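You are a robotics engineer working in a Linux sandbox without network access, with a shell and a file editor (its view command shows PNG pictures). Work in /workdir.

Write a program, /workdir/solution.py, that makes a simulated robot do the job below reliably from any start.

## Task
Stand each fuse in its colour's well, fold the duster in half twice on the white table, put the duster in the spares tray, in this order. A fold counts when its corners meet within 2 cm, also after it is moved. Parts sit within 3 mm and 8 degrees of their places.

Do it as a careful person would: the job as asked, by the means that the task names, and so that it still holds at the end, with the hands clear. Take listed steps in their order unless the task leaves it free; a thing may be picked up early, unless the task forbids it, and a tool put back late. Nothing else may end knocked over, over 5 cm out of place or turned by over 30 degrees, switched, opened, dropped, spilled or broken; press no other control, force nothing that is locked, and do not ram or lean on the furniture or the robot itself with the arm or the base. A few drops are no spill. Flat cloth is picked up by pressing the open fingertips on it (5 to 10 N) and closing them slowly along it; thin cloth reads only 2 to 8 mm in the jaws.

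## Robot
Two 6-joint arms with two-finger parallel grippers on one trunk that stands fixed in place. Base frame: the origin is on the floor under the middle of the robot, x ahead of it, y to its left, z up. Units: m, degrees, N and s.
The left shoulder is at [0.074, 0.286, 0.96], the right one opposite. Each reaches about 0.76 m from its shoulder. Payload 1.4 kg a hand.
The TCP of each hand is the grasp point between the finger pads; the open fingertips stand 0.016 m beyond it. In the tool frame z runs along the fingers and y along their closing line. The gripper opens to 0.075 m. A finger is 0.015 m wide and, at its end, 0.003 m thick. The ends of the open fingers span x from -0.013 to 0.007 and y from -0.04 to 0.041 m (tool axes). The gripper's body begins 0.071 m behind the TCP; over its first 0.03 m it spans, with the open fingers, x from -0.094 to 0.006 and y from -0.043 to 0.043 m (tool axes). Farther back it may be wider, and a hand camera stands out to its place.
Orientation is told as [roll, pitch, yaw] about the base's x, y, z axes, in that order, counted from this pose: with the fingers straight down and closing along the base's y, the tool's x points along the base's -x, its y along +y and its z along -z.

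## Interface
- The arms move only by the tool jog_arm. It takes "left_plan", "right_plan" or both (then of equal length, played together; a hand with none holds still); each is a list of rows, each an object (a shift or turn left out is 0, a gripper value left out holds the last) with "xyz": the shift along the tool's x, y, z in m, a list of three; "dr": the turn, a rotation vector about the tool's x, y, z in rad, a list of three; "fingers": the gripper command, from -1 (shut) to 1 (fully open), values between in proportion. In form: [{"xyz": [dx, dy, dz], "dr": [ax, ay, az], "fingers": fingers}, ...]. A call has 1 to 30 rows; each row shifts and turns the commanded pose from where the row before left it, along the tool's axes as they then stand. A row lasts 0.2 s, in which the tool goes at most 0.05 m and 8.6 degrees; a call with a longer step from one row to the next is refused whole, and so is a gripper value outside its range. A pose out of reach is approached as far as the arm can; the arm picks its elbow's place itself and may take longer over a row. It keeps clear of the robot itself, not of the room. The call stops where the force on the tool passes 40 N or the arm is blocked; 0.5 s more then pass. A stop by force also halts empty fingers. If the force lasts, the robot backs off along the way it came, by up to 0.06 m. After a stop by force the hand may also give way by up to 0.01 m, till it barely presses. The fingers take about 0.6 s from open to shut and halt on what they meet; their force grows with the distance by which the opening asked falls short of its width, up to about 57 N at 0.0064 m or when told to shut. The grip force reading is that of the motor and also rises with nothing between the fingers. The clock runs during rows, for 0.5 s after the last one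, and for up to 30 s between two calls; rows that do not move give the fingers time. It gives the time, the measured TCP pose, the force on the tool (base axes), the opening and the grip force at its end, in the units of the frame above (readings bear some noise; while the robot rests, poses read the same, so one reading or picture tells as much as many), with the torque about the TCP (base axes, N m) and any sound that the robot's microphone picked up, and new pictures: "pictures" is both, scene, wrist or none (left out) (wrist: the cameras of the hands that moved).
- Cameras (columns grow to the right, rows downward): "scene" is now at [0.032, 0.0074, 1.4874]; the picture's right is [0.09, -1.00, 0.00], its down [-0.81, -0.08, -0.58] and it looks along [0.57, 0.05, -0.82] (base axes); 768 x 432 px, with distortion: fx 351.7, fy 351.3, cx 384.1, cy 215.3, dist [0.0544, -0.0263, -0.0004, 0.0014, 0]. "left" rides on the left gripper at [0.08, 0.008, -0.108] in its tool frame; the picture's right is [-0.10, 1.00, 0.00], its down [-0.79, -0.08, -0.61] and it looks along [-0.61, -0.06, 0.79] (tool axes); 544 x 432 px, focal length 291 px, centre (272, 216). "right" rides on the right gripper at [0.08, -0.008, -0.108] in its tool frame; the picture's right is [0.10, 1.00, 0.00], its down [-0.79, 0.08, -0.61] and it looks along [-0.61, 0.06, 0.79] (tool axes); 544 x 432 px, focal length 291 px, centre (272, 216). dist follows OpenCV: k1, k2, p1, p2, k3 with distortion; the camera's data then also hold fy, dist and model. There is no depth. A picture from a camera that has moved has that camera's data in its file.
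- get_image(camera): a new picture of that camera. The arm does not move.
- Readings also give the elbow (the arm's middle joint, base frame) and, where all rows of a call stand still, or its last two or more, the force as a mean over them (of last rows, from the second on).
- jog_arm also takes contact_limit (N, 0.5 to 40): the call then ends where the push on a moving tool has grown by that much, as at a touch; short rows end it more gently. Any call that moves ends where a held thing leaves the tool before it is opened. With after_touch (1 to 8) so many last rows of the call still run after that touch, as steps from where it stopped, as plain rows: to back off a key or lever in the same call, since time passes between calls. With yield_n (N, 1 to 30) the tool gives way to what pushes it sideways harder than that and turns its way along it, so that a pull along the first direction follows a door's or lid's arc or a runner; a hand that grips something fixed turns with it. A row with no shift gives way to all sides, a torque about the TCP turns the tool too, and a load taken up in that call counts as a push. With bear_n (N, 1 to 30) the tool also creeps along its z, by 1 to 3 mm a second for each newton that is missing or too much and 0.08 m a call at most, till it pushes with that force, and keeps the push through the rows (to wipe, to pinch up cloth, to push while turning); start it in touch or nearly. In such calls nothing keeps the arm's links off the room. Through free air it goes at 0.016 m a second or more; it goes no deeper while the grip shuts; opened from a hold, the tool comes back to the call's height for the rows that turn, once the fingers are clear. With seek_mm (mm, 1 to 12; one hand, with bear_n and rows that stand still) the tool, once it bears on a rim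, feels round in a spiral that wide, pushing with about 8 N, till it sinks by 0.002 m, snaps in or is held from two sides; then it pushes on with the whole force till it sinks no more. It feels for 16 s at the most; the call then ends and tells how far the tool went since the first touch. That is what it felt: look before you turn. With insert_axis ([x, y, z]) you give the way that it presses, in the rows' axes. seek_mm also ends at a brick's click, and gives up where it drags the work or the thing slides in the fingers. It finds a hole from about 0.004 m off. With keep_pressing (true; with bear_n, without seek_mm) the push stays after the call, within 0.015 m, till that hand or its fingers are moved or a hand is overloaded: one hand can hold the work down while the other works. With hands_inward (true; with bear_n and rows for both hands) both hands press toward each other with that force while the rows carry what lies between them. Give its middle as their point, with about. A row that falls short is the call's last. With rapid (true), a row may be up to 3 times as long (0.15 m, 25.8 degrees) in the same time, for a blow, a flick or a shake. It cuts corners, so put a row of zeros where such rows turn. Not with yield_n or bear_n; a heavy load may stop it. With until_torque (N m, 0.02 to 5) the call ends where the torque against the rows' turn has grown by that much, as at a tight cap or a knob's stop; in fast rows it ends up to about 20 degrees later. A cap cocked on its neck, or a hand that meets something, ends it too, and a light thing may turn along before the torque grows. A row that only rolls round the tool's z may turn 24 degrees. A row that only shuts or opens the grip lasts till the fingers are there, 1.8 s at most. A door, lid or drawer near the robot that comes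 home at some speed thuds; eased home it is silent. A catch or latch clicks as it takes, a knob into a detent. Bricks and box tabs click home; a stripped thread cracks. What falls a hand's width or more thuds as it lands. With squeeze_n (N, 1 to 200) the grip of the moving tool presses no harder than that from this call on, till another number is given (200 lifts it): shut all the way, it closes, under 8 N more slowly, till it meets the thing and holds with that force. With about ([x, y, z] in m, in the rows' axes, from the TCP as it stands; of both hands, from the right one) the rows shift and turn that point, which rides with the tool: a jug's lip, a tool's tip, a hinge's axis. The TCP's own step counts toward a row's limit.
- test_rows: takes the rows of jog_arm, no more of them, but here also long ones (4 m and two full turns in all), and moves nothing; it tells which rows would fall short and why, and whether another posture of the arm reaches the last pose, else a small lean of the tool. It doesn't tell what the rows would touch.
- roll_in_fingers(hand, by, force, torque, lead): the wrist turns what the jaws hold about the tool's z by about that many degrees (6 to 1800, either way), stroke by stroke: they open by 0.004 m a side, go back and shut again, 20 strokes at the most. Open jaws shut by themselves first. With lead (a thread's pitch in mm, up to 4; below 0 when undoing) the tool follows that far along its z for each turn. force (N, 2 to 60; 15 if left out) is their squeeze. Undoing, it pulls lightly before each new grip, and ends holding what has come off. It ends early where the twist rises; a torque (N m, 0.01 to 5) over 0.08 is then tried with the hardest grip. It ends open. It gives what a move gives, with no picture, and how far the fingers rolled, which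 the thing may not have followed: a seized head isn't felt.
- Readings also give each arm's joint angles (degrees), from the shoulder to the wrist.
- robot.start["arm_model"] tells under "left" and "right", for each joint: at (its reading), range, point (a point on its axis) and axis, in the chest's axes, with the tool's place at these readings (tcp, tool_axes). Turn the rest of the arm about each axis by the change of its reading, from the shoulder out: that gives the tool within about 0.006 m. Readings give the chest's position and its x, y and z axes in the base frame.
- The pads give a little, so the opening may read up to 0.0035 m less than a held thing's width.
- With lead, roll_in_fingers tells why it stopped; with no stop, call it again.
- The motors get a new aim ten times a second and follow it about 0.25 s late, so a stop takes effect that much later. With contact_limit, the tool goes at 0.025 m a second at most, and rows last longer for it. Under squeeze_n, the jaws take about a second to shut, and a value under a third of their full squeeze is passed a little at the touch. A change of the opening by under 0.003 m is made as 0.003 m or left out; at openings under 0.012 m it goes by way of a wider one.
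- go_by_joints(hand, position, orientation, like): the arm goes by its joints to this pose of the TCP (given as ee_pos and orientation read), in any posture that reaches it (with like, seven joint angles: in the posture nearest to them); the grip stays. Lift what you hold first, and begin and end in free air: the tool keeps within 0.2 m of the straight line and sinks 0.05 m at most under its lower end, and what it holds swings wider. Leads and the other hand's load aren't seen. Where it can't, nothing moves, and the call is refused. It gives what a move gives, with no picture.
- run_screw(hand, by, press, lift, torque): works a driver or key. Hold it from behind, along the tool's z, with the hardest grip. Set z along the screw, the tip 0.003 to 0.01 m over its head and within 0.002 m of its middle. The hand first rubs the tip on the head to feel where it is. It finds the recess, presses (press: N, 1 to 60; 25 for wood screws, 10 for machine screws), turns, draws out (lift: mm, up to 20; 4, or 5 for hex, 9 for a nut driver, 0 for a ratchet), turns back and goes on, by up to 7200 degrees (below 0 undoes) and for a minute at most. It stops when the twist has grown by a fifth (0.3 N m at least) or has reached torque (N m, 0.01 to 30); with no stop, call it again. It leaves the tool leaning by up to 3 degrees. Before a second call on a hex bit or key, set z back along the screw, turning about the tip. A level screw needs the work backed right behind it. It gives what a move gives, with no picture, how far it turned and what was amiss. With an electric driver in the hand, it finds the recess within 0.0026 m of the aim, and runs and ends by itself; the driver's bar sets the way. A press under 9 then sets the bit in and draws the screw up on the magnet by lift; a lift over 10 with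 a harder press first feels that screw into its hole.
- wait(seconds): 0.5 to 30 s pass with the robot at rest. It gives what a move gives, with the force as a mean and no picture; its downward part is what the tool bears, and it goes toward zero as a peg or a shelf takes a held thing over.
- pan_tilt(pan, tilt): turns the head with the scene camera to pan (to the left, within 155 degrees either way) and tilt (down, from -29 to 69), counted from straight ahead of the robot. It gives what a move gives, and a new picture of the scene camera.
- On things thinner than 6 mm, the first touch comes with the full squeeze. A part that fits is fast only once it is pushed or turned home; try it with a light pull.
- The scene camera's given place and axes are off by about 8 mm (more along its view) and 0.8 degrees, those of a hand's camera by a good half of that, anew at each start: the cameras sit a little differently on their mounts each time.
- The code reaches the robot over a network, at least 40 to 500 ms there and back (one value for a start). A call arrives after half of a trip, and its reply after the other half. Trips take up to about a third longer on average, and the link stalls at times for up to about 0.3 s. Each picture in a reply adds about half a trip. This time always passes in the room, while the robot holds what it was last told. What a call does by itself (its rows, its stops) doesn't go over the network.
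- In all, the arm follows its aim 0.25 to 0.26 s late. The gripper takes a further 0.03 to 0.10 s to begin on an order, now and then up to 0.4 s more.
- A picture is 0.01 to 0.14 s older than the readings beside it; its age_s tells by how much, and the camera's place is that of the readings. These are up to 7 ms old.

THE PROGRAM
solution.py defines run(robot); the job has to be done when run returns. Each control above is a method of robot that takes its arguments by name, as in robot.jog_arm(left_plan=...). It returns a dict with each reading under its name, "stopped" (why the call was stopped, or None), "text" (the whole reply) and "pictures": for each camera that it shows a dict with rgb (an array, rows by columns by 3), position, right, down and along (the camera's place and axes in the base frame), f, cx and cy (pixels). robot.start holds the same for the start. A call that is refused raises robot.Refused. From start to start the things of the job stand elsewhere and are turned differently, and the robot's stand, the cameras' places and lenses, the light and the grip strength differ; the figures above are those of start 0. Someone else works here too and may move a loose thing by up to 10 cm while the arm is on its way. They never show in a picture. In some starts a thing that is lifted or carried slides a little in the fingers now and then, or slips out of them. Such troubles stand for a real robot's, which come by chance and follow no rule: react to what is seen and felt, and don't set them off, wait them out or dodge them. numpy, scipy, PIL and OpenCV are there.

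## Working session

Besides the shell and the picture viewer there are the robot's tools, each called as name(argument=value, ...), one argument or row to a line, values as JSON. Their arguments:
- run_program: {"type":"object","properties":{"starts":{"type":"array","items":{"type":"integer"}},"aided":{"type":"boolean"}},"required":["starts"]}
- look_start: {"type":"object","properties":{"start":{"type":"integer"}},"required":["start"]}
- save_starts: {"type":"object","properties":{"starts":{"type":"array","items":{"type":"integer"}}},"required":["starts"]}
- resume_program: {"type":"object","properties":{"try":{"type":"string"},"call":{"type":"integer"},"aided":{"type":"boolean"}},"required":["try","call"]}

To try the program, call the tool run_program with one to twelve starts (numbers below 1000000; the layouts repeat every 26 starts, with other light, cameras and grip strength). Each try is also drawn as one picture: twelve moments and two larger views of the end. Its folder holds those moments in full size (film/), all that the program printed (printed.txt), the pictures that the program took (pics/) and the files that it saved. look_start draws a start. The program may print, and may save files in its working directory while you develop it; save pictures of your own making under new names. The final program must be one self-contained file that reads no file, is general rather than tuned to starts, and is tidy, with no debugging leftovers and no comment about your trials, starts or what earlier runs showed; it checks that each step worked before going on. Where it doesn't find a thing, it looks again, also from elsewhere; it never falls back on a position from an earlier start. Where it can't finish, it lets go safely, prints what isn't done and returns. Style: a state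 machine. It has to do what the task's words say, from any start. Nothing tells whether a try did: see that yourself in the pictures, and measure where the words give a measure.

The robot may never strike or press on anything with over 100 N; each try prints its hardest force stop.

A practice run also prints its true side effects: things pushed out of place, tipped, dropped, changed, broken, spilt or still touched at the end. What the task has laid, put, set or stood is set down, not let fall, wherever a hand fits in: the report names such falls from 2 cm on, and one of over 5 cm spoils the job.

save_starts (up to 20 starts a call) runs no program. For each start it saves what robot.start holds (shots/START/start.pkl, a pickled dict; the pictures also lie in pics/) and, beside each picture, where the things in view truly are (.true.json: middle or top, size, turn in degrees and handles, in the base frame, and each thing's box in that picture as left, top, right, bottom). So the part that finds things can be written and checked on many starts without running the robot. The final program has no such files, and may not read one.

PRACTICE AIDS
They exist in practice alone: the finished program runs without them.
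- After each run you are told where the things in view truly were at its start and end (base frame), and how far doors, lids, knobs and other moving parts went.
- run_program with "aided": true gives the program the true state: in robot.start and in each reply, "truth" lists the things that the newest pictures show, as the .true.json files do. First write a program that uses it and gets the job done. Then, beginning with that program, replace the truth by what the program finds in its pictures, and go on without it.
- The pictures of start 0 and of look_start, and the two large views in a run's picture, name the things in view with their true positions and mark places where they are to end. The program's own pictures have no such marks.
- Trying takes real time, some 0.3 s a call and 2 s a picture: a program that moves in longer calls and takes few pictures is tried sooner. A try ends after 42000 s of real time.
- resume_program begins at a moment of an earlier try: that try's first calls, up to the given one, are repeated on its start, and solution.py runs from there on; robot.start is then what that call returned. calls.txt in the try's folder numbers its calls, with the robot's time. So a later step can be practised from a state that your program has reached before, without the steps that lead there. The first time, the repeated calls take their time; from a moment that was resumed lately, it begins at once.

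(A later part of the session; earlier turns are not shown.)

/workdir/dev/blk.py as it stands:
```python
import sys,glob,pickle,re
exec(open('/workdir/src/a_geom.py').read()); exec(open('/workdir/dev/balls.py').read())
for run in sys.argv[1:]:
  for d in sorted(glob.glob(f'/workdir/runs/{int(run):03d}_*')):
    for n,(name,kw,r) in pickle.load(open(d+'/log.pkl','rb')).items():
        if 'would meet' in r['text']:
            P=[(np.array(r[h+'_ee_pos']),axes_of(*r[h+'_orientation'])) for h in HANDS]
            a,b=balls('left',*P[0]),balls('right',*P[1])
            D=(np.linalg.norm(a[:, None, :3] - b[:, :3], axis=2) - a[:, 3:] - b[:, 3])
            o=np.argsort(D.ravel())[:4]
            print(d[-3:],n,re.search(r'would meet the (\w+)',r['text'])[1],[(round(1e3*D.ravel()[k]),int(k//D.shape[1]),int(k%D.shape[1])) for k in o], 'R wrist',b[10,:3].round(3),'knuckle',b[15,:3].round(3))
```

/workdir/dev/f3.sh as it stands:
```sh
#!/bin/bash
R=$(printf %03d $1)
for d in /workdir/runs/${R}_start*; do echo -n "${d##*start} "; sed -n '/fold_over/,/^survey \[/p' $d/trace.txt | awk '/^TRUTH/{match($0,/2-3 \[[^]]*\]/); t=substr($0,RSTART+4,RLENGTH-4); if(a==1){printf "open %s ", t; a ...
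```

run_program(
  starts=[365,367,368,369,370,372,373,375,376,378,382,383],
  aided=true,
)

```text
start 365: the program ran to its end; ended at 324 s after 183 calls; force stops 0; side effects: none; picture: runs/062_start365/film.png
truly, at the start (base frame, m): green spare fuse middle [0.306, -0.33, 0.769], turned -76.0 degrees; red spare fuse middle [0.301, -0.127, 0.769], turned -52.0 degrees; blue spare fuse middle [0.342, -0.467, 0.769], turned -68.0 degrees; yellow spare fuse middle [0.304, -0.233, 0.769], turned -93.0 degrees; white spare fuse middle [0.323, -0.42, 0.769], turned -92.0 degrees; duster middle [0.469, 0.184, 0.762], its own corners [[0.407, 0.269, 0.741], [0.392, 0.139, 0.768], [0.453, 0.082, 0.741], [0.573, 0.306, 0.741]], 29% lying open; white table top [0.533, -0.021, 0.74], turned -81.0 degrees; spares tray top [0.574, -0.318, 0.744], turned -81.0 degrees; spares tray middle [0.544, -0.323, 0.755], turned -81.0 degrees
truly, at the end (base frame, m): green spare fuse middle [0.306, -0.33, 0.769], turned -76.0 degrees; red spare fuse middle [0.301, -0.127, 0.769], turned -52.0 degrees; blue spare fuse middle [0.342, -0.467, 0.769], turned -68.0 degrees; yellow spare fuse middle [0.304, -0.233, 0.769], turned -93.0 degrees; white spare fuse middle [0.323, -0.42, 0.769], turned -92.0 degrees; duster middle [0.562, -0.318, 0.75], its own corners [[0.463, -0.247, 0.747], [0.464, -0.244, 0.748], [0.461, -0.246, 0.753], [0.463, -0.248, 0.745]], 25% lying open; white table top [0.533, -0.021, 0.74], turned -81.0 degrees; spares tray top [0.574, -0.318, 0.744], turned -81.0 degrees; spares tray middle [0.544, -0.323, 0.755], turned -81.0 degrees
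The job is done.

start 367: the program ran to its end; ended at 351 s after 171 calls; force stops 0; side effects: none; picture: runs/062_start367/film.png
truly, at the start (base frame, m): green spare fuse middle [0.298, -0.284, 0.769], turned -94.0 degrees; red spare fuse middle [0.269, -0.168, 0.769], turned -86.0 degrees; blue spare fuse middle [0.311, -0.423, 0.769], turned -100.0 degrees; yellow spare fuse middle [0.285, -0.218, 0.769], turned -92.0 degrees; white spare fuse middle [0.3, -0.333, 0.769], turned -75.0 degrees; duster middle [0.479, 0.199, 0.762], its own corners [[0.423, 0.288, 0.741], [0.398, 0.16, 0.768], [0.455, 0.098, 0.741], [0.592, 0.312, 0.741]], 29% lying open; white table top [0.527, -0.01, 0.74], turned -86.0 degrees; spares tray top [0.545, -0.31, 0.744], turned -86.0 degrees; spares tray middle [0.514, -0.312, 0.755], turned -86.0 degrees
truly, at the end (base frame, m): green spare fuse middle [0.298, -0.284, 0.769], turned -94.0 degrees; red spare fuse middle [0.269, -0.168, 0.769], turned -86.0 degrees; blue spare fuse middle [0.311, -0.423, 0.769], turned -100.0 degrees; yellow spare fuse middle [0.285, -0.218, 0.769], turned -92.0 degrees; white spare fuse middle [0.3, -0.333, 0.769], turned -75.0 degrees; duster middle [0.533, -0.317, 0.748], its own corners [[0.453, -0.234, 0.747], [0.464, -0.202, 0.745], [0.46, -0.209, 0.748], [0.454, -0.234, 0.745]], 27% lying open; white table top [0.527, -0.01, 0.74], turned -86.0 degrees; spares tray top [0.546, -0.311, 0.744], turned -86.0 degrees; spares tray middle [0.515, -0.313, 0.755], turned -86.0 degrees
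The job is done.

start 368: the program ran to its end; ended at 321 s after 174 calls; force stops 0; side effects: none; picture: runs/062_start368/film.png
truly, at the start (base frame, m): green spare fuse middle [0.323, -0.283, 0.769], turned -110.0 degrees; red spare fuse middle [0.284, -0.19, 0.769], turned -66.0 degrees; blue spare fuse middle [0.373, -0.461, 0.769], turned -56.0 degrees; yellow spare fuse middle [0.292, -0.111, 0.769], turned -104.0 degrees; white spare fuse middle [0.33, -0.337, 0.769], turned -80.0 degrees; duster middle [0.428, 0.215, 0.762], its own corners [[0.36, 0.296, 0.741], [0.353, 0.166, 0.768], [0.418, 0.112, 0.741], [0.524, 0.343, 0.741]], 29% lying open; white table top [0.504, 0.014, 0.74], turned -78.0 degrees; spares tray top [0.563, -0.28, 0.744], turned -78.0 degrees; spares tray middle [0.532, -0.286, 0.755], turned -78.0 degrees
truly, at the end (base frame, m): green spare fuse middle [0.323, -0.283, 0.769], turned -110.0 degrees; red spare fuse middle [0.284, -0.19, 0.769], turned -66.0 degrees; blue spare fuse middle [0.373, -0.461, 0.769], turned -56.0 degrees; yellow spare fuse middle [0.292, -0.111, 0.769], turned -104.0 degrees; white spare fuse middle [0.33, -0.337, 0.769], turned -80.0 degrees; duster middle [0.552, -0.286, 0.749], its own corners [[0.457, -0.208, 0.747], [0.463, -0.2, 0.746], [0.461, -0.206, 0.757], [0.46, -0.207, 0.745]], 26% lying open; white table top [0.504, 0.014, 0.74], turned -78.0 degrees; spares tray top [0.563, -0.28, 0.744], turned -78.0 degrees; spares tray middle [0.532, -0.286, 0.755], turned -78.0 degrees
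The job is done.

start 369: the program ran to its end; ended at 341 s after 175 calls; force stops 0; side effects: none; picture: runs/062_start369/film.png
truly, at the start (base frame, m): green spare fuse middle [0.278, -0.343, 0.769], turned -86.0 degrees; red spare fuse middle [0.401, -0.155, 0.769], turned -119.0 degrees; blue spare fuse middle [0.302, -0.462, 0.769], turned -82.0 degrees; yellow spare fuse middle [0.286, -0.249, 0.769], turned -69.0 degrees; white spare fuse middle [0.277, -0.414, 0.769], turned -82.0 degrees; duster middle [0.454, 0.16, 0.762], its own corners [[0.396, 0.248, 0.741], [0.374, 0.119, 0.768], [0.433, 0.059, 0.741], [0.563, 0.277, 0.741]], 29% lying open; white table top [0.508, -0.047, 0.74], turned -84.0 degrees; spares tray top [0.534, -0.346, 0.744], turned -84.0 degrees; spares tray middle [0.504, -0.349, 0.755], turned -84.0 degrees
truly, at the end (base frame, m): green spare fuse middle [0.278, -0.343, 0.769], turned -86.0 degrees; red spare fuse middle [0.401, -0.155, 0.769], turned -119.0 degrees; blue spare fuse middle [0.302, -0.462, 0.769], turned -82.0 degrees; yellow spare fuse middle [0.286, -0.249, 0.769], turned -69.0 degrees; white spare fuse middle [0.277, -0.414, 0.769], turned -82.0 degrees; duster middle [0.53, -0.346, 0.748], its own corners [[0.433, -0.274, 0.747], [0.436, -0.266, 0.746], [0.433, -0.267, 0.749], [0.43, -0.279, 0.745]], 26% lying open; white table top [0.508, -0.047, 0.74], turned -84.0 degrees; spares tray top [0.534, -0.346, 0.744], turned -84.0 degrees; spares tray middle [0.504, -0.35, 0.755], turned -84.0 degrees
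The job is done.

start 370: the program ran to its end; ended at 349 s after 166 calls; force stops 0; side effects: kit cloth is still touched; picture: runs/062_start370/film.png
truly, at the start (base frame, m): green spare fuse middle [0.244, -0.33, 0.769], turned -75.0 degrees; red spare fuse middle [0.279, -0.18, 0.769], turned -113.0 degrees; blue spare fuse middle [0.249, -0.452, 0.769], turned -67.0 degrees; yellow spare fuse middle [0.251, -0.22, 0.769], turned -80.0 degrees; white spare fuse middle [0.25, -0.405, 0.769], turned -85.0 degrees; duster middle [0.451, 0.155, 0.762], its own corners [[0.396, 0.244, 0.741], [0.37, 0.117, 0.768], [0.426, 0.054, 0.741], [0.565, 0.267, 0.741]], 29% lying open; white table top [0.497, -0.055, 0.74], turned -86.0 degrees; spares tray top [0.511, -0.355, 0.744], turned -86.0 degrees; spares tray middle [0.48, -0.357, 0.755], turned -86.0 degrees
truly, at the end (base frame, m): green spare fuse middle [0.244, -0.33, 0.769], turned -75.0 degrees; red spare fuse middle [0.279, -0.18, 0.769], turned -113.0 degrees; blue spare fuse middle [0.249, -0.452, 0.769], turned -67.0 degrees; yellow spare fuse middle [0.251, -0.22, 0.769], turned -80.0 degrees; duster middle [0.457, 0.091, 0.745], its own corners [[0.368, 0.179, 0.743], [0.374, 0.168, 0.744], [0.371, 0.171, 0.746], [0.37, 0.177, 0.741]], 26% lying open; white table top [0.497, -0.055, 0.74], turned -86.0 degrees; spares tray middle [0.48, -0.357, 0.755], turned -86.0 degrees
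Not done: stand the fuses in their wells; fold the duster twice; put the duster in the tray

start 372: the program ran to its end; ended at 326 s after 185 calls; force stops 0; side effects: none; picture: runs/062_start372/film.png
truly, at the start (base frame, m): green spare fuse middle [0.317, -0.218, 0.769], turned -60.0 degrees; red spare fuse middle [0.285, -0.092, 0.769], turned -85.0 degrees; blue spare fuse middle [0.364, -0.336, 0.769], turned -61.0 degrees; yellow spare fuse middle [0.292, -0.139, 0.769], turned -83.0 degrees; white spare fuse middle [0.337, -0.283, 0.769], turned -91.0 degrees; duster middle [0.402, 0.316, 0.762], its own corners [[0.329, 0.391, 0.741], [0.331, 0.261, 0.768], [0.4, 0.212, 0.741], [0.488, 0.45, 0.741]], 29% lying open; white table top [0.493, 0.121, 0.74], turned -74.0 degrees; spares tray top [0.575, -0.167, 0.744], turned -74.0 degrees; spares tray middle [0.545, -0.176, 0.755], turned -74.0 degrees
truly, at the end (base frame, m): green spare fuse middle [0.317, -0.218, 0.769], turned -60.0 degrees; red spare fuse middle [0.285, -0.092, 0.769], turned -85.0 degrees; blue spare fuse middle [0.364, -0.336, 0.769], turned -61.0 degrees; yellow spare fuse middle [0.292, -0.139, 0.769], turned -83.0 degrees; white spare fuse middle [0.337, -0.283, 0.769], turned -91.0 degrees; duster middle [0.569, -0.174, 0.749], its own corners [[0.468, -0.101, 0.749], [0.476, -0.096, 0.749], [0.473, -0.095, 0.752], [0.466, -0.105, 0.745]], 27% lying open; white table top [0.493, 0.121, 0.74], turned -74.0 degrees; spares tray top [0.575, -0.167, 0.744], turned -74.0 degrees; spares tray middle [0.545, -0.176, 0.755], turned -74.0 degrees
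The job is done.

start 373: the program ran to its end; ended at 300 s after 172 calls; force stops 0; side effects: none; picture: runs/062_start373/film.png
truly, at the start (base frame, m): green spare fuse middle [0.271, -0.331, 0.769], turned -81.0 degrees; red spare fuse middle [0.283, -0.128, 0.769], turned -116.0 degrees; blue spare fuse middle [0.303, -0.453, 0.769], turned -103.0 degrees; yellow spare fuse middle [0.26, -0.198, 0.769], turned -113.0 degrees; white spare fuse middle [0.3, -0.408, 0.769], turned -74.0 degrees; duster middle [0.437, 0.182, 0.762], its own corners [[0.376, 0.267, 0.741], [0.359, 0.138, 0.768], [0.42, 0.08, 0.741], [0.542, 0.303, 0.741]], 29% lying open; white table top [0.5, -0.024, 0.74], turned -82.0 degrees; spares tray top [0.538, -0.321, 0.744], turned -82.0 degrees; spares tray middle [0.507, -0.326, 0.755], turned -82.0 degrees
truly, at the end (base frame, m): green spare fuse middle [0.271, -0.331, 0.769], turned -81.0 degrees; red spare fuse middle [0.283, -0.128, 0.769], turned -116.0 degrees; blue spare fuse middle [0.303, -0.453, 0.769], turned -103.0 degrees; yellow spare fuse middle [0.26, -0.198, 0.769], turned -113.0 degrees; white spare fuse middle [0.3, -0.408, 0.769], turned -74.0 degrees; duster middle [0.529, -0.323, 0.75], its own corners [[0.445, -0.225, 0.755], [0.607, -0.355, 0.746], [0.47, -0.209, 0.746], [0.446, -0.225, 0.753]], 26% lying open; white table top [0.5, -0.024, 0.74], turned -82.0 degrees; spares tray top [0.538, -0.323, 0.744], turned -82.0 degrees; spares tray middle [0.508, -0.327, 0.755], turned -82.0 degrees
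The job is done.

start 375: the program ran to its end; ended at 297 s after 170 calls; force stops 0; side effects: none; picture: runs/062_start375/film.png
truly, at the start (base frame, m): green spare fuse middle [0.34, -0.308, 0.769], turned -90.0 degrees; red spare fuse middle [0.375, -0.114, 0.769], turned -90.0 degrees; blue spare fuse middle [0.396, -0.472, 0.769], turned -76.0 degrees; yellow spare fuse middle [0.33, -0.229, 0.769], turned -88.0 degrees; white spare fuse middle [0.348, -0.383, 0.769], turned -77.0 degrees; duster middle [0.446, 0.207, 0.762], its own corners [[0.376, 0.285, 0.741], [0.373, 0.155, 0.768], [0.44, 0.104, 0.741], [0.538, 0.338, 0.741]], 29% lying open; white table top [0.529, 0.009, 0.74], turned -76.0 degrees; spares tray top [0.597, -0.283, 0.744], turned -76.0 degrees; spares tray middle [0.567, -0.291, 0.755], turned -76.0 degrees
truly, at the end (base frame, m): green spare fuse middle [0.34, -0.308, 0.769], turned -90.0 degrees; red spare fuse middle [0.375, -0.114, 0.769], turned -90.0 degrees; blue spare fuse middle [0.396, -0.472, 0.769], turned -76.0 degrees; yellow spare fuse middle [0.33, -0.229, 0.769], turned -88.0 degrees; white spare fuse middle [0.348, -0.383, 0.769], turned -77.0 degrees; duster middle [0.596, -0.282, 0.75], its own corners [[0.495, -0.213, 0.745], [0.488, -0.197, 0.745], [0.5, -0.2, 0.75], [0.522, -0.208, 0.745]], 27% lying open; white table top [0.529, 0.009, 0.74], turned -76.0 degrees; spares tray top [0.597, -0.283, 0.744], turned -76.0 degrees; spares tray middle [0.567, -0.291, 0.755], turned -76.0 degrees
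The job is done.

start 376: the program ran to its end; ended at 302 s after 175 calls; force stops 0; side effects: none; picture: runs/062_start376/film.png
truly, at the start (base frame, m): green spare fuse middle [0.278, -0.248, 0.769], turned -93.0 degrees; red spare fuse middle [0.289, -0.133, 0.769], turned -97.0 degrees; blue spare fuse middle [0.327, -0.425, 0.769], turned -71.0 degrees; yellow spare fuse middle [0.294, -0.201, 0.769], turned -89.0 degrees; white spare fuse middle [0.289, -0.311, 0.769], turned -88.0 degrees; duster middle [0.431, 0.251, 0.762], its own corners [[0.367, 0.334, 0.741], [0.355, 0.205, 0.768], [0.417, 0.148, 0.741], [0.533, 0.374, 0.741]], 29% lying open; white table top [0.499, 0.047, 0.74], turned -80.0 degrees; spares tray top [0.545, -0.249, 0.744], turned -80.0 degrees; spares tray middle [0.514, -0.254, 0.755], turned -80.0 degrees
truly, at the end (base frame, m): green spare fuse middle [0.278, -0.248, 0.769], turned -93.0 degrees; red spare fuse middle [0.289, -0.133, 0.769], turned -97.0 degrees; blue spare fuse middle [0.327, -0.425, 0.769], turned -71.0 degrees; yellow spare fuse middle [0.294, -0.201, 0.769], turned -89.0 degrees; white spare fuse middle [0.289, -0.311, 0.769], turned -88.0 degrees; duster middle [0.523, -0.261, 0.75], its own corners [[0.435, -0.181, 0.747], [0.448, -0.159, 0.745], [0.445, -0.166, 0.749], [0.434, -0.182, 0.745]], 25% lying open; white table top [0.499, 0.047, 0.74], turned -80.0 degrees; spares tray top [0.544, -0.252, 0.744], turned -81.0 degrees; spares tray middle [0.514, -0.257, 0.755], turned -81.0 degrees
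The job is done.

start 378: the program ran to its end; ended at 308 s after 175 calls; force stops 0; side effects: none; picture: runs/062_start378/film.png
truly, at the start (base frame, m): green spare fuse middle [0.334, -0.312, 0.769], turned -83.0 degrees; red spare fuse middle [0.346, -0.11, 0.769], turned -68.0 degrees; blue spare fuse middle [0.347, -0.473, 0.769], turned -62.0 degrees; yellow spare fuse middle [0.302, -0.183, 0.769], turned -58.0 degrees; white spare fuse middle [0.328, -0.248, 0.769], turned -64.0 degrees; duster middle [0.449, 0.201, 0.762], its own corners [[0.383, 0.283, 0.741], [0.373, 0.154, 0.768], [0.437, 0.098, 0.741], [0.548, 0.327, 0.741]], 29% lying open; white table top [0.521, -0.001, 0.74], turned -79.0 degrees; spares tray top [0.574, -0.296, 0.744], turned -79.0 degrees; spares tray middle [0.543, -0.302, 0.755], turned -79.0 degrees
truly, at the end (base frame, m): green spare fuse middle [0.334, -0.312, 0.769], turned -83.0 degrees; red spare fuse middle [0.346, -0.11, 0.769], turned -68.0 degrees; blue spare fuse middle [0.347, -0.473, 0.769], turned -62.0 degrees; yellow spare fuse middle [0.302, -0.183, 0.769], turned -58.0 degrees; white spare fuse middle [0.328, -0.248, 0.769], turned -64.0 degrees; duster middle [0.564, -0.303, 0.75], its own corners [[0.466, -0.238, 0.746], [0.465, -0.224, 0.745], [0.462, -0.225, 0.752], [0.468, -0.236, 0.745]], 25% lying open; white table top [0.521, -0.001, 0.74], turned -79.0 degrees; spares tray top [0.574, -0.296, 0.744], turned -79.0 degrees; spares tray middle [0.543, -0.302, 0.755], turned -79.0 degrees
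The job is done.

start 382: the program ran to its end; ended at 308 s after 178 calls; force stops 0; side effects: none; picture: runs/062_start382/film.png
truly, at the start (base frame, m): green spare fuse middle [0.299, -0.283, 0.769], turned -80.0 degrees; red spare fuse middle [0.252, -0.119, 0.769], turned -88.0 degrees; blue spare fuse middle [0.326, -0.393, 0.769], turned -78.0 degrees; yellow spare fuse middle [0.278, -0.201, 0.769], turned -99.0 degrees; white spare fuse middle [0.311, -0.342, 0.769], turned -83.0 degrees; duster middle [0.422, 0.238, 0.762], its own corners [[0.356, 0.319, 0.741], [0.347, 0.189, 0.768], [0.411, 0.135, 0.741], [0.52, 0.364, 0.741]], 29% lying open; white table top [0.496, 0.036, 0.74], turned -79.0 degrees; spares tray top [0.551, -0.259, 0.744], turned -79.0 degrees; spares tray middle [0.521, -0.265, 0.755], turned -79.0 degrees
truly, at the end (base frame, m): green spare fuse middle [0.299, -0.283, 0.769], turned -80.0 degrees; red spare fuse middle [0.252, -0.119, 0.769], turned -88.0 degrees; blue spare fuse middle [0.326, -0.393, 0.769], turned -78.0 degrees; yellow spare fuse middle [0.278, -0.201, 0.769], turned -99.0 degrees; white spare fuse middle [0.311, -0.342, 0.769], turned -83.0 degrees; duster middle [0.543, -0.265, 0.75], its own corners [[0.448, -0.191, 0.752], [0.463, -0.171, 0.745], [0.461, -0.174, 0.756], [0.447, -0.193, 0.751]], 25% lying open; white table top [0.496, 0.036, 0.74], turned -79.0 degrees; spares tray top [0.551, -0.259, 0.744], turned -79.0 degrees; spares tray middle [0.521, -0.265, 0.755], turned -79.0 degrees
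The job is done.

start 383: the program ran to its end; ended at 327 s after 173 calls; force stops 0; side effects: none; picture: runs/062_start383/film.png
truly, at the start (base frame, m): green spare fuse middle [0.291, -0.306, 0.769], turned -87.0 degrees; red spare fuse middle [0.353, -0.138, 0.769], turned -96.0 degrees; blue spare fuse middle [0.422, -0.507, 0.769], turned -84.0 degrees; yellow spare fuse middle [0.283, -0.181, 0.769], turned -100.0 degrees; white spare fuse middle [0.318, -0.396, 0.769], turned -75.0 degrees; duster middle [0.466, 0.179, 0.762], its own corners [[0.406, 0.265, 0.741], [0.388, 0.136, 0.768], [0.448, 0.077, 0.741], [0.573, 0.298, 0.741]], 29% lying open; white table top [0.525, -0.028, 0.74], turned -83.0 degrees; spares tray top [0.558, -0.326, 0.744], turned -83.0 degrees; spares tray middle [0.528, -0.33, 0.755], turned -83.0 degrees
truly, at the end (base frame, m): green spare fuse middle [0.291, -0.306, 0.769], turned -87.0 degrees; red spare fuse middle [0.353, -0.138, 0.769], turned -96.0 degrees; blue spare fuse middle [0.422, -0.507, 0.769], turned -84.0 degrees; yellow spare fuse middle [0.283, -0.181, 0.769], turned -100.0 degrees; white spare fuse middle [0.318, -0.396, 0.769], turned -75.0 degrees; duster middle [0.559, -0.329, 0.749], its own corners [[0.483, -0.236, 0.747], [0.492, -0.229, 0.746], [0.49, -0.223, 0.749], [0.484, -0.236, 0.745]], 26% lying open; white table top [0.525, -0.028, 0.74], turned -83.0 degrees; spares tray top [0.558, -0.326, 0.744], turned -83.0 degrees; spares tray middle [0.528, -0.33, 0.755], turned -83.0 degrees
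The job is done.
```

```bash
cd /workdir; python dev/sum.py 62; dev/f3.sh 62; python dev/blk.py 62; for d in runs/062*; do echo ${d##*start} $(grep -h '   crease\|in tray' $d/trace.txt | sed 's/crease//; s/\(\.[0-9][0-9][0-9]\)[0-9]*/\1/g'); done
```

```text
365 heap 2.4/2.2 flat 1.8/1.5 STRIP 191x387 L(7,-1,23) R(2,7,10) 7 2.5 
      SQ 194x190 0(-1,5,1) 1(4,6,3) 2(4,8,5) top27 =10 3.8 
      SQ 188x197 0(0,1,2) 1(2,3,3) 2(-1,2,8) top51 =8
367 heap 4.6/2 flat 1.7/1.7 STRIP 188x380 L(0,4,11) R(8,9,12) 6.3 2.6 
      SQ 193x193 0(-1,3,6) 1(2,24,0) 2(2,26,1) top19 =26 13.5 
      SQ 194x200 0(-1,0,2) 1(18,29,0) 2(12,23,3) top30 =34
368 heap 2.4/2.4 flat 1.8/1.8 STRIP 194x387 L(-5,3,4) R(6,5,11) 7.2 2.7 
      SQ 196x196 0(-6,1,1) 1(-1,13,0) 2(-2,8,14) top25 =16 6.6 
      SQ 196x199 0(-3,0,2) 1(4,6,1) 2(1,1,12) top39 =13
369 heap 2.4/5.4 flat 1.8/1.8 STRIP 188x383 L(13,7,25) R(2,15,6) 6.6 2.7 
      SQ 193x186 0(3,11,6) 1(12,-2,17) 2(10,19,4) top29 =25 !#161 3.6 
      SQ 191x199 0(4,4,2) 1(9,11,1) 2(6,11,4) top50 =14
370 heap 2.5/2.2 flat 1.8/1.3 STRIP 184x374 L(-4,7,19) R(7,3,10) 7 2.5 
      SQ 192x186 0(-2,1,2) 1(6,-9,4) 2(3,-7,5) top27 =12 0
372 heap 2.2/2.6 flat 1.9/1.7 STRIP 190x379 L(5,7,16) R(9,1,4) 10.4 2.5 
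      SQ 199x187 0(2,8,5) 1(12,7,5) 2(9,13,6) top25 =17 4.2 
      SQ 196x192 0(3,3,4) 1(12,6,4) 2(9,8,7) top40 =14
373 heap 2/6.2 flat 1.8/1.4 STRIP 191x389 L(-2,5,6) R(4,6,9) 5.9 1.8 heap 2.8 heap
375 heap 2.3/2.3 flat 1.8/1.8 STRIP 193x376 L(-25,-1,4) R(-12,3,8) 6 2.6 
      SQ 199x191 0(-27,-6,0) 1(-34,-12,0) 2(-19,-1,5) top29 =37 11.2 
      SQ 199x202 0(-27,2,0) 1(-30,19,0) 2(-19,13,5) top38 =36
376 heap 2.4/2.7 flat 1.8/1.8 STRIP 186x380 L(1,-1,18) R(7,7,12) 5.1 2.6 
      SQ 192x187 0(1,2,8) 1(6,20,0) 2(4,21,1) top23 =21 3 
      SQ 191x191 0(1,1,2) 1(20,19,0) 2(15,13,4) top41 =27
378 heap 2.5/2.5 flat 1.8/1.8 STRIP 190x382 L(-1,4,16) R(5,6,13) 6.8 2.5 
      SQ 190x190 0(-3,1,2) 1(-2,4,2) 2(-6,6,7) top27 =11 13 
      SQ 184x200 0(-2,-1,1) 1(0,12,0) 2(-3,12,7) top58 =15
382 heap 2.5/2.3 flat 1.6/1.8 STRIP 190x386 L(1,8,10) R(6,1,8) 4.6 2.5 
      SQ 198x195 0(-1,8,2) 1(9,32,-9) 2(9,31,3) top20 =34 6 
      SQ 193x199 0(1,2,1) 1(21,17,-6) 2(18,15,5) top49 =28
383 heap 2.3/3 flat 1.7/1.7 STRIP 190x379 L(-3,2,4) R(8,6,11) 6.6 2.6 
      SQ 194x182 0(-3,0,1) 1(10,-11,3) 2(3,1,4) top24 =18 3.6 
      SQ 197x192 0(-1,0,2) 1(9,5,1) 2(9,11,4) top27 =15
365 landed [17 -7 44] alone [18 -6 44] open [11 -5 40] end [4 8 5]
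367 landed [14 -1 48] alone [14 -1 48] open [8 9 44] end [2 26 1]
368 landed [9 -5 48] alone [14 3 47] open [12 1 49] end [-2 8 14]
369 landed [21 -2 43] alone [26 9 43] open [17 12 39] end [10 19 4]
370 landed [13 -19 46] alone [16 -16 46] open [10 -10 43] end [3 -7 5]
372 landed [13 2 48] alone [11 5 48] open [9 10 39] end [9 13 6]
373 landed [21 -20 25] alone [21 -20 25] open [22 -40 23] end [8 28 -6]
375 landed [-13 -8 44] alone [-8 -9 44] open [-9 -5 45] end [-19 -1 5]
376 landed [14 -4 46] alone [21 8 46] open [15 16 44] end [4 21 1]
378 landed [8 -2 48] alone [11 1 48] open [6 7 45] end [-6 6 7]
382 landed [20 9 38] alone [23 12 38] open [18 19 40] end [9 31 3]
383 landed [16 -13 43] alone [24 -14 43] open [19 -1 39] end [3 1 4]
365 left 0.191 right 0.199 left 0.185 right 0.181 in tray ([21.869 271.606], [315.62 553.1]) in tray ([44.617 234.276], [-91.963 103.866])
367 left 0.177 right 0.181 in tray ([37.805 257.455], [295.627 511.935]) in tray ([31.200 243.324], [-102.045 118.748])
368 left 0.190 right 0.187 in tray ([52.333 294.719], [263.86 494.494]) in tray ([38.385 245.62], [-98.865 110.734])
369 left 0.177 right 0.18 in tray ([50.810 295.236], [341.066 578.011]) in tray ([47.416 243.196], [-91.453 106.256])
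370 left 0.177 right 0.184 in tray ([62.03 299.956], [316.526 552.475])
372 left 0.18 right 0.195 in tray ([28.266 237.407], [219.778 409.98]) in tray ([43.477 253.77], [-100.58 102.375])
373 left 0.179 right 0.183 in tray ([105.567 339.016], [323.772 554.035]) in tray ([27.785 266.916], [-105.596 124.268])
375 left 0.176 right 0.192 in tray ([37.549 265.585], [290.276 506.762]) in tray ([42.299 246.76], [-91.952 120.9])
376 left 0.177 right 0.190 in tray ([64.91 301.663], [240.262 465.422]) in tray ([28.160 237.191], [-100.133 112.151])
378 left 0.176 right 0.186 in tray ([52.629 287.309], [287.37 512.093]) in tray ([47.079 234.24], [-94.613 104.035])
382 left 0.175 right 0.182 in tray ([70.288 299.163], [247.443 462.911]) in tray ([45.150 250.531], [-102.944 112.872])
383 left 0.178 right 0.185 in tray ([19.198 263.791], [327.081 558.157]) in tray ([42.214 260.738], [-115.129 117.112])
```

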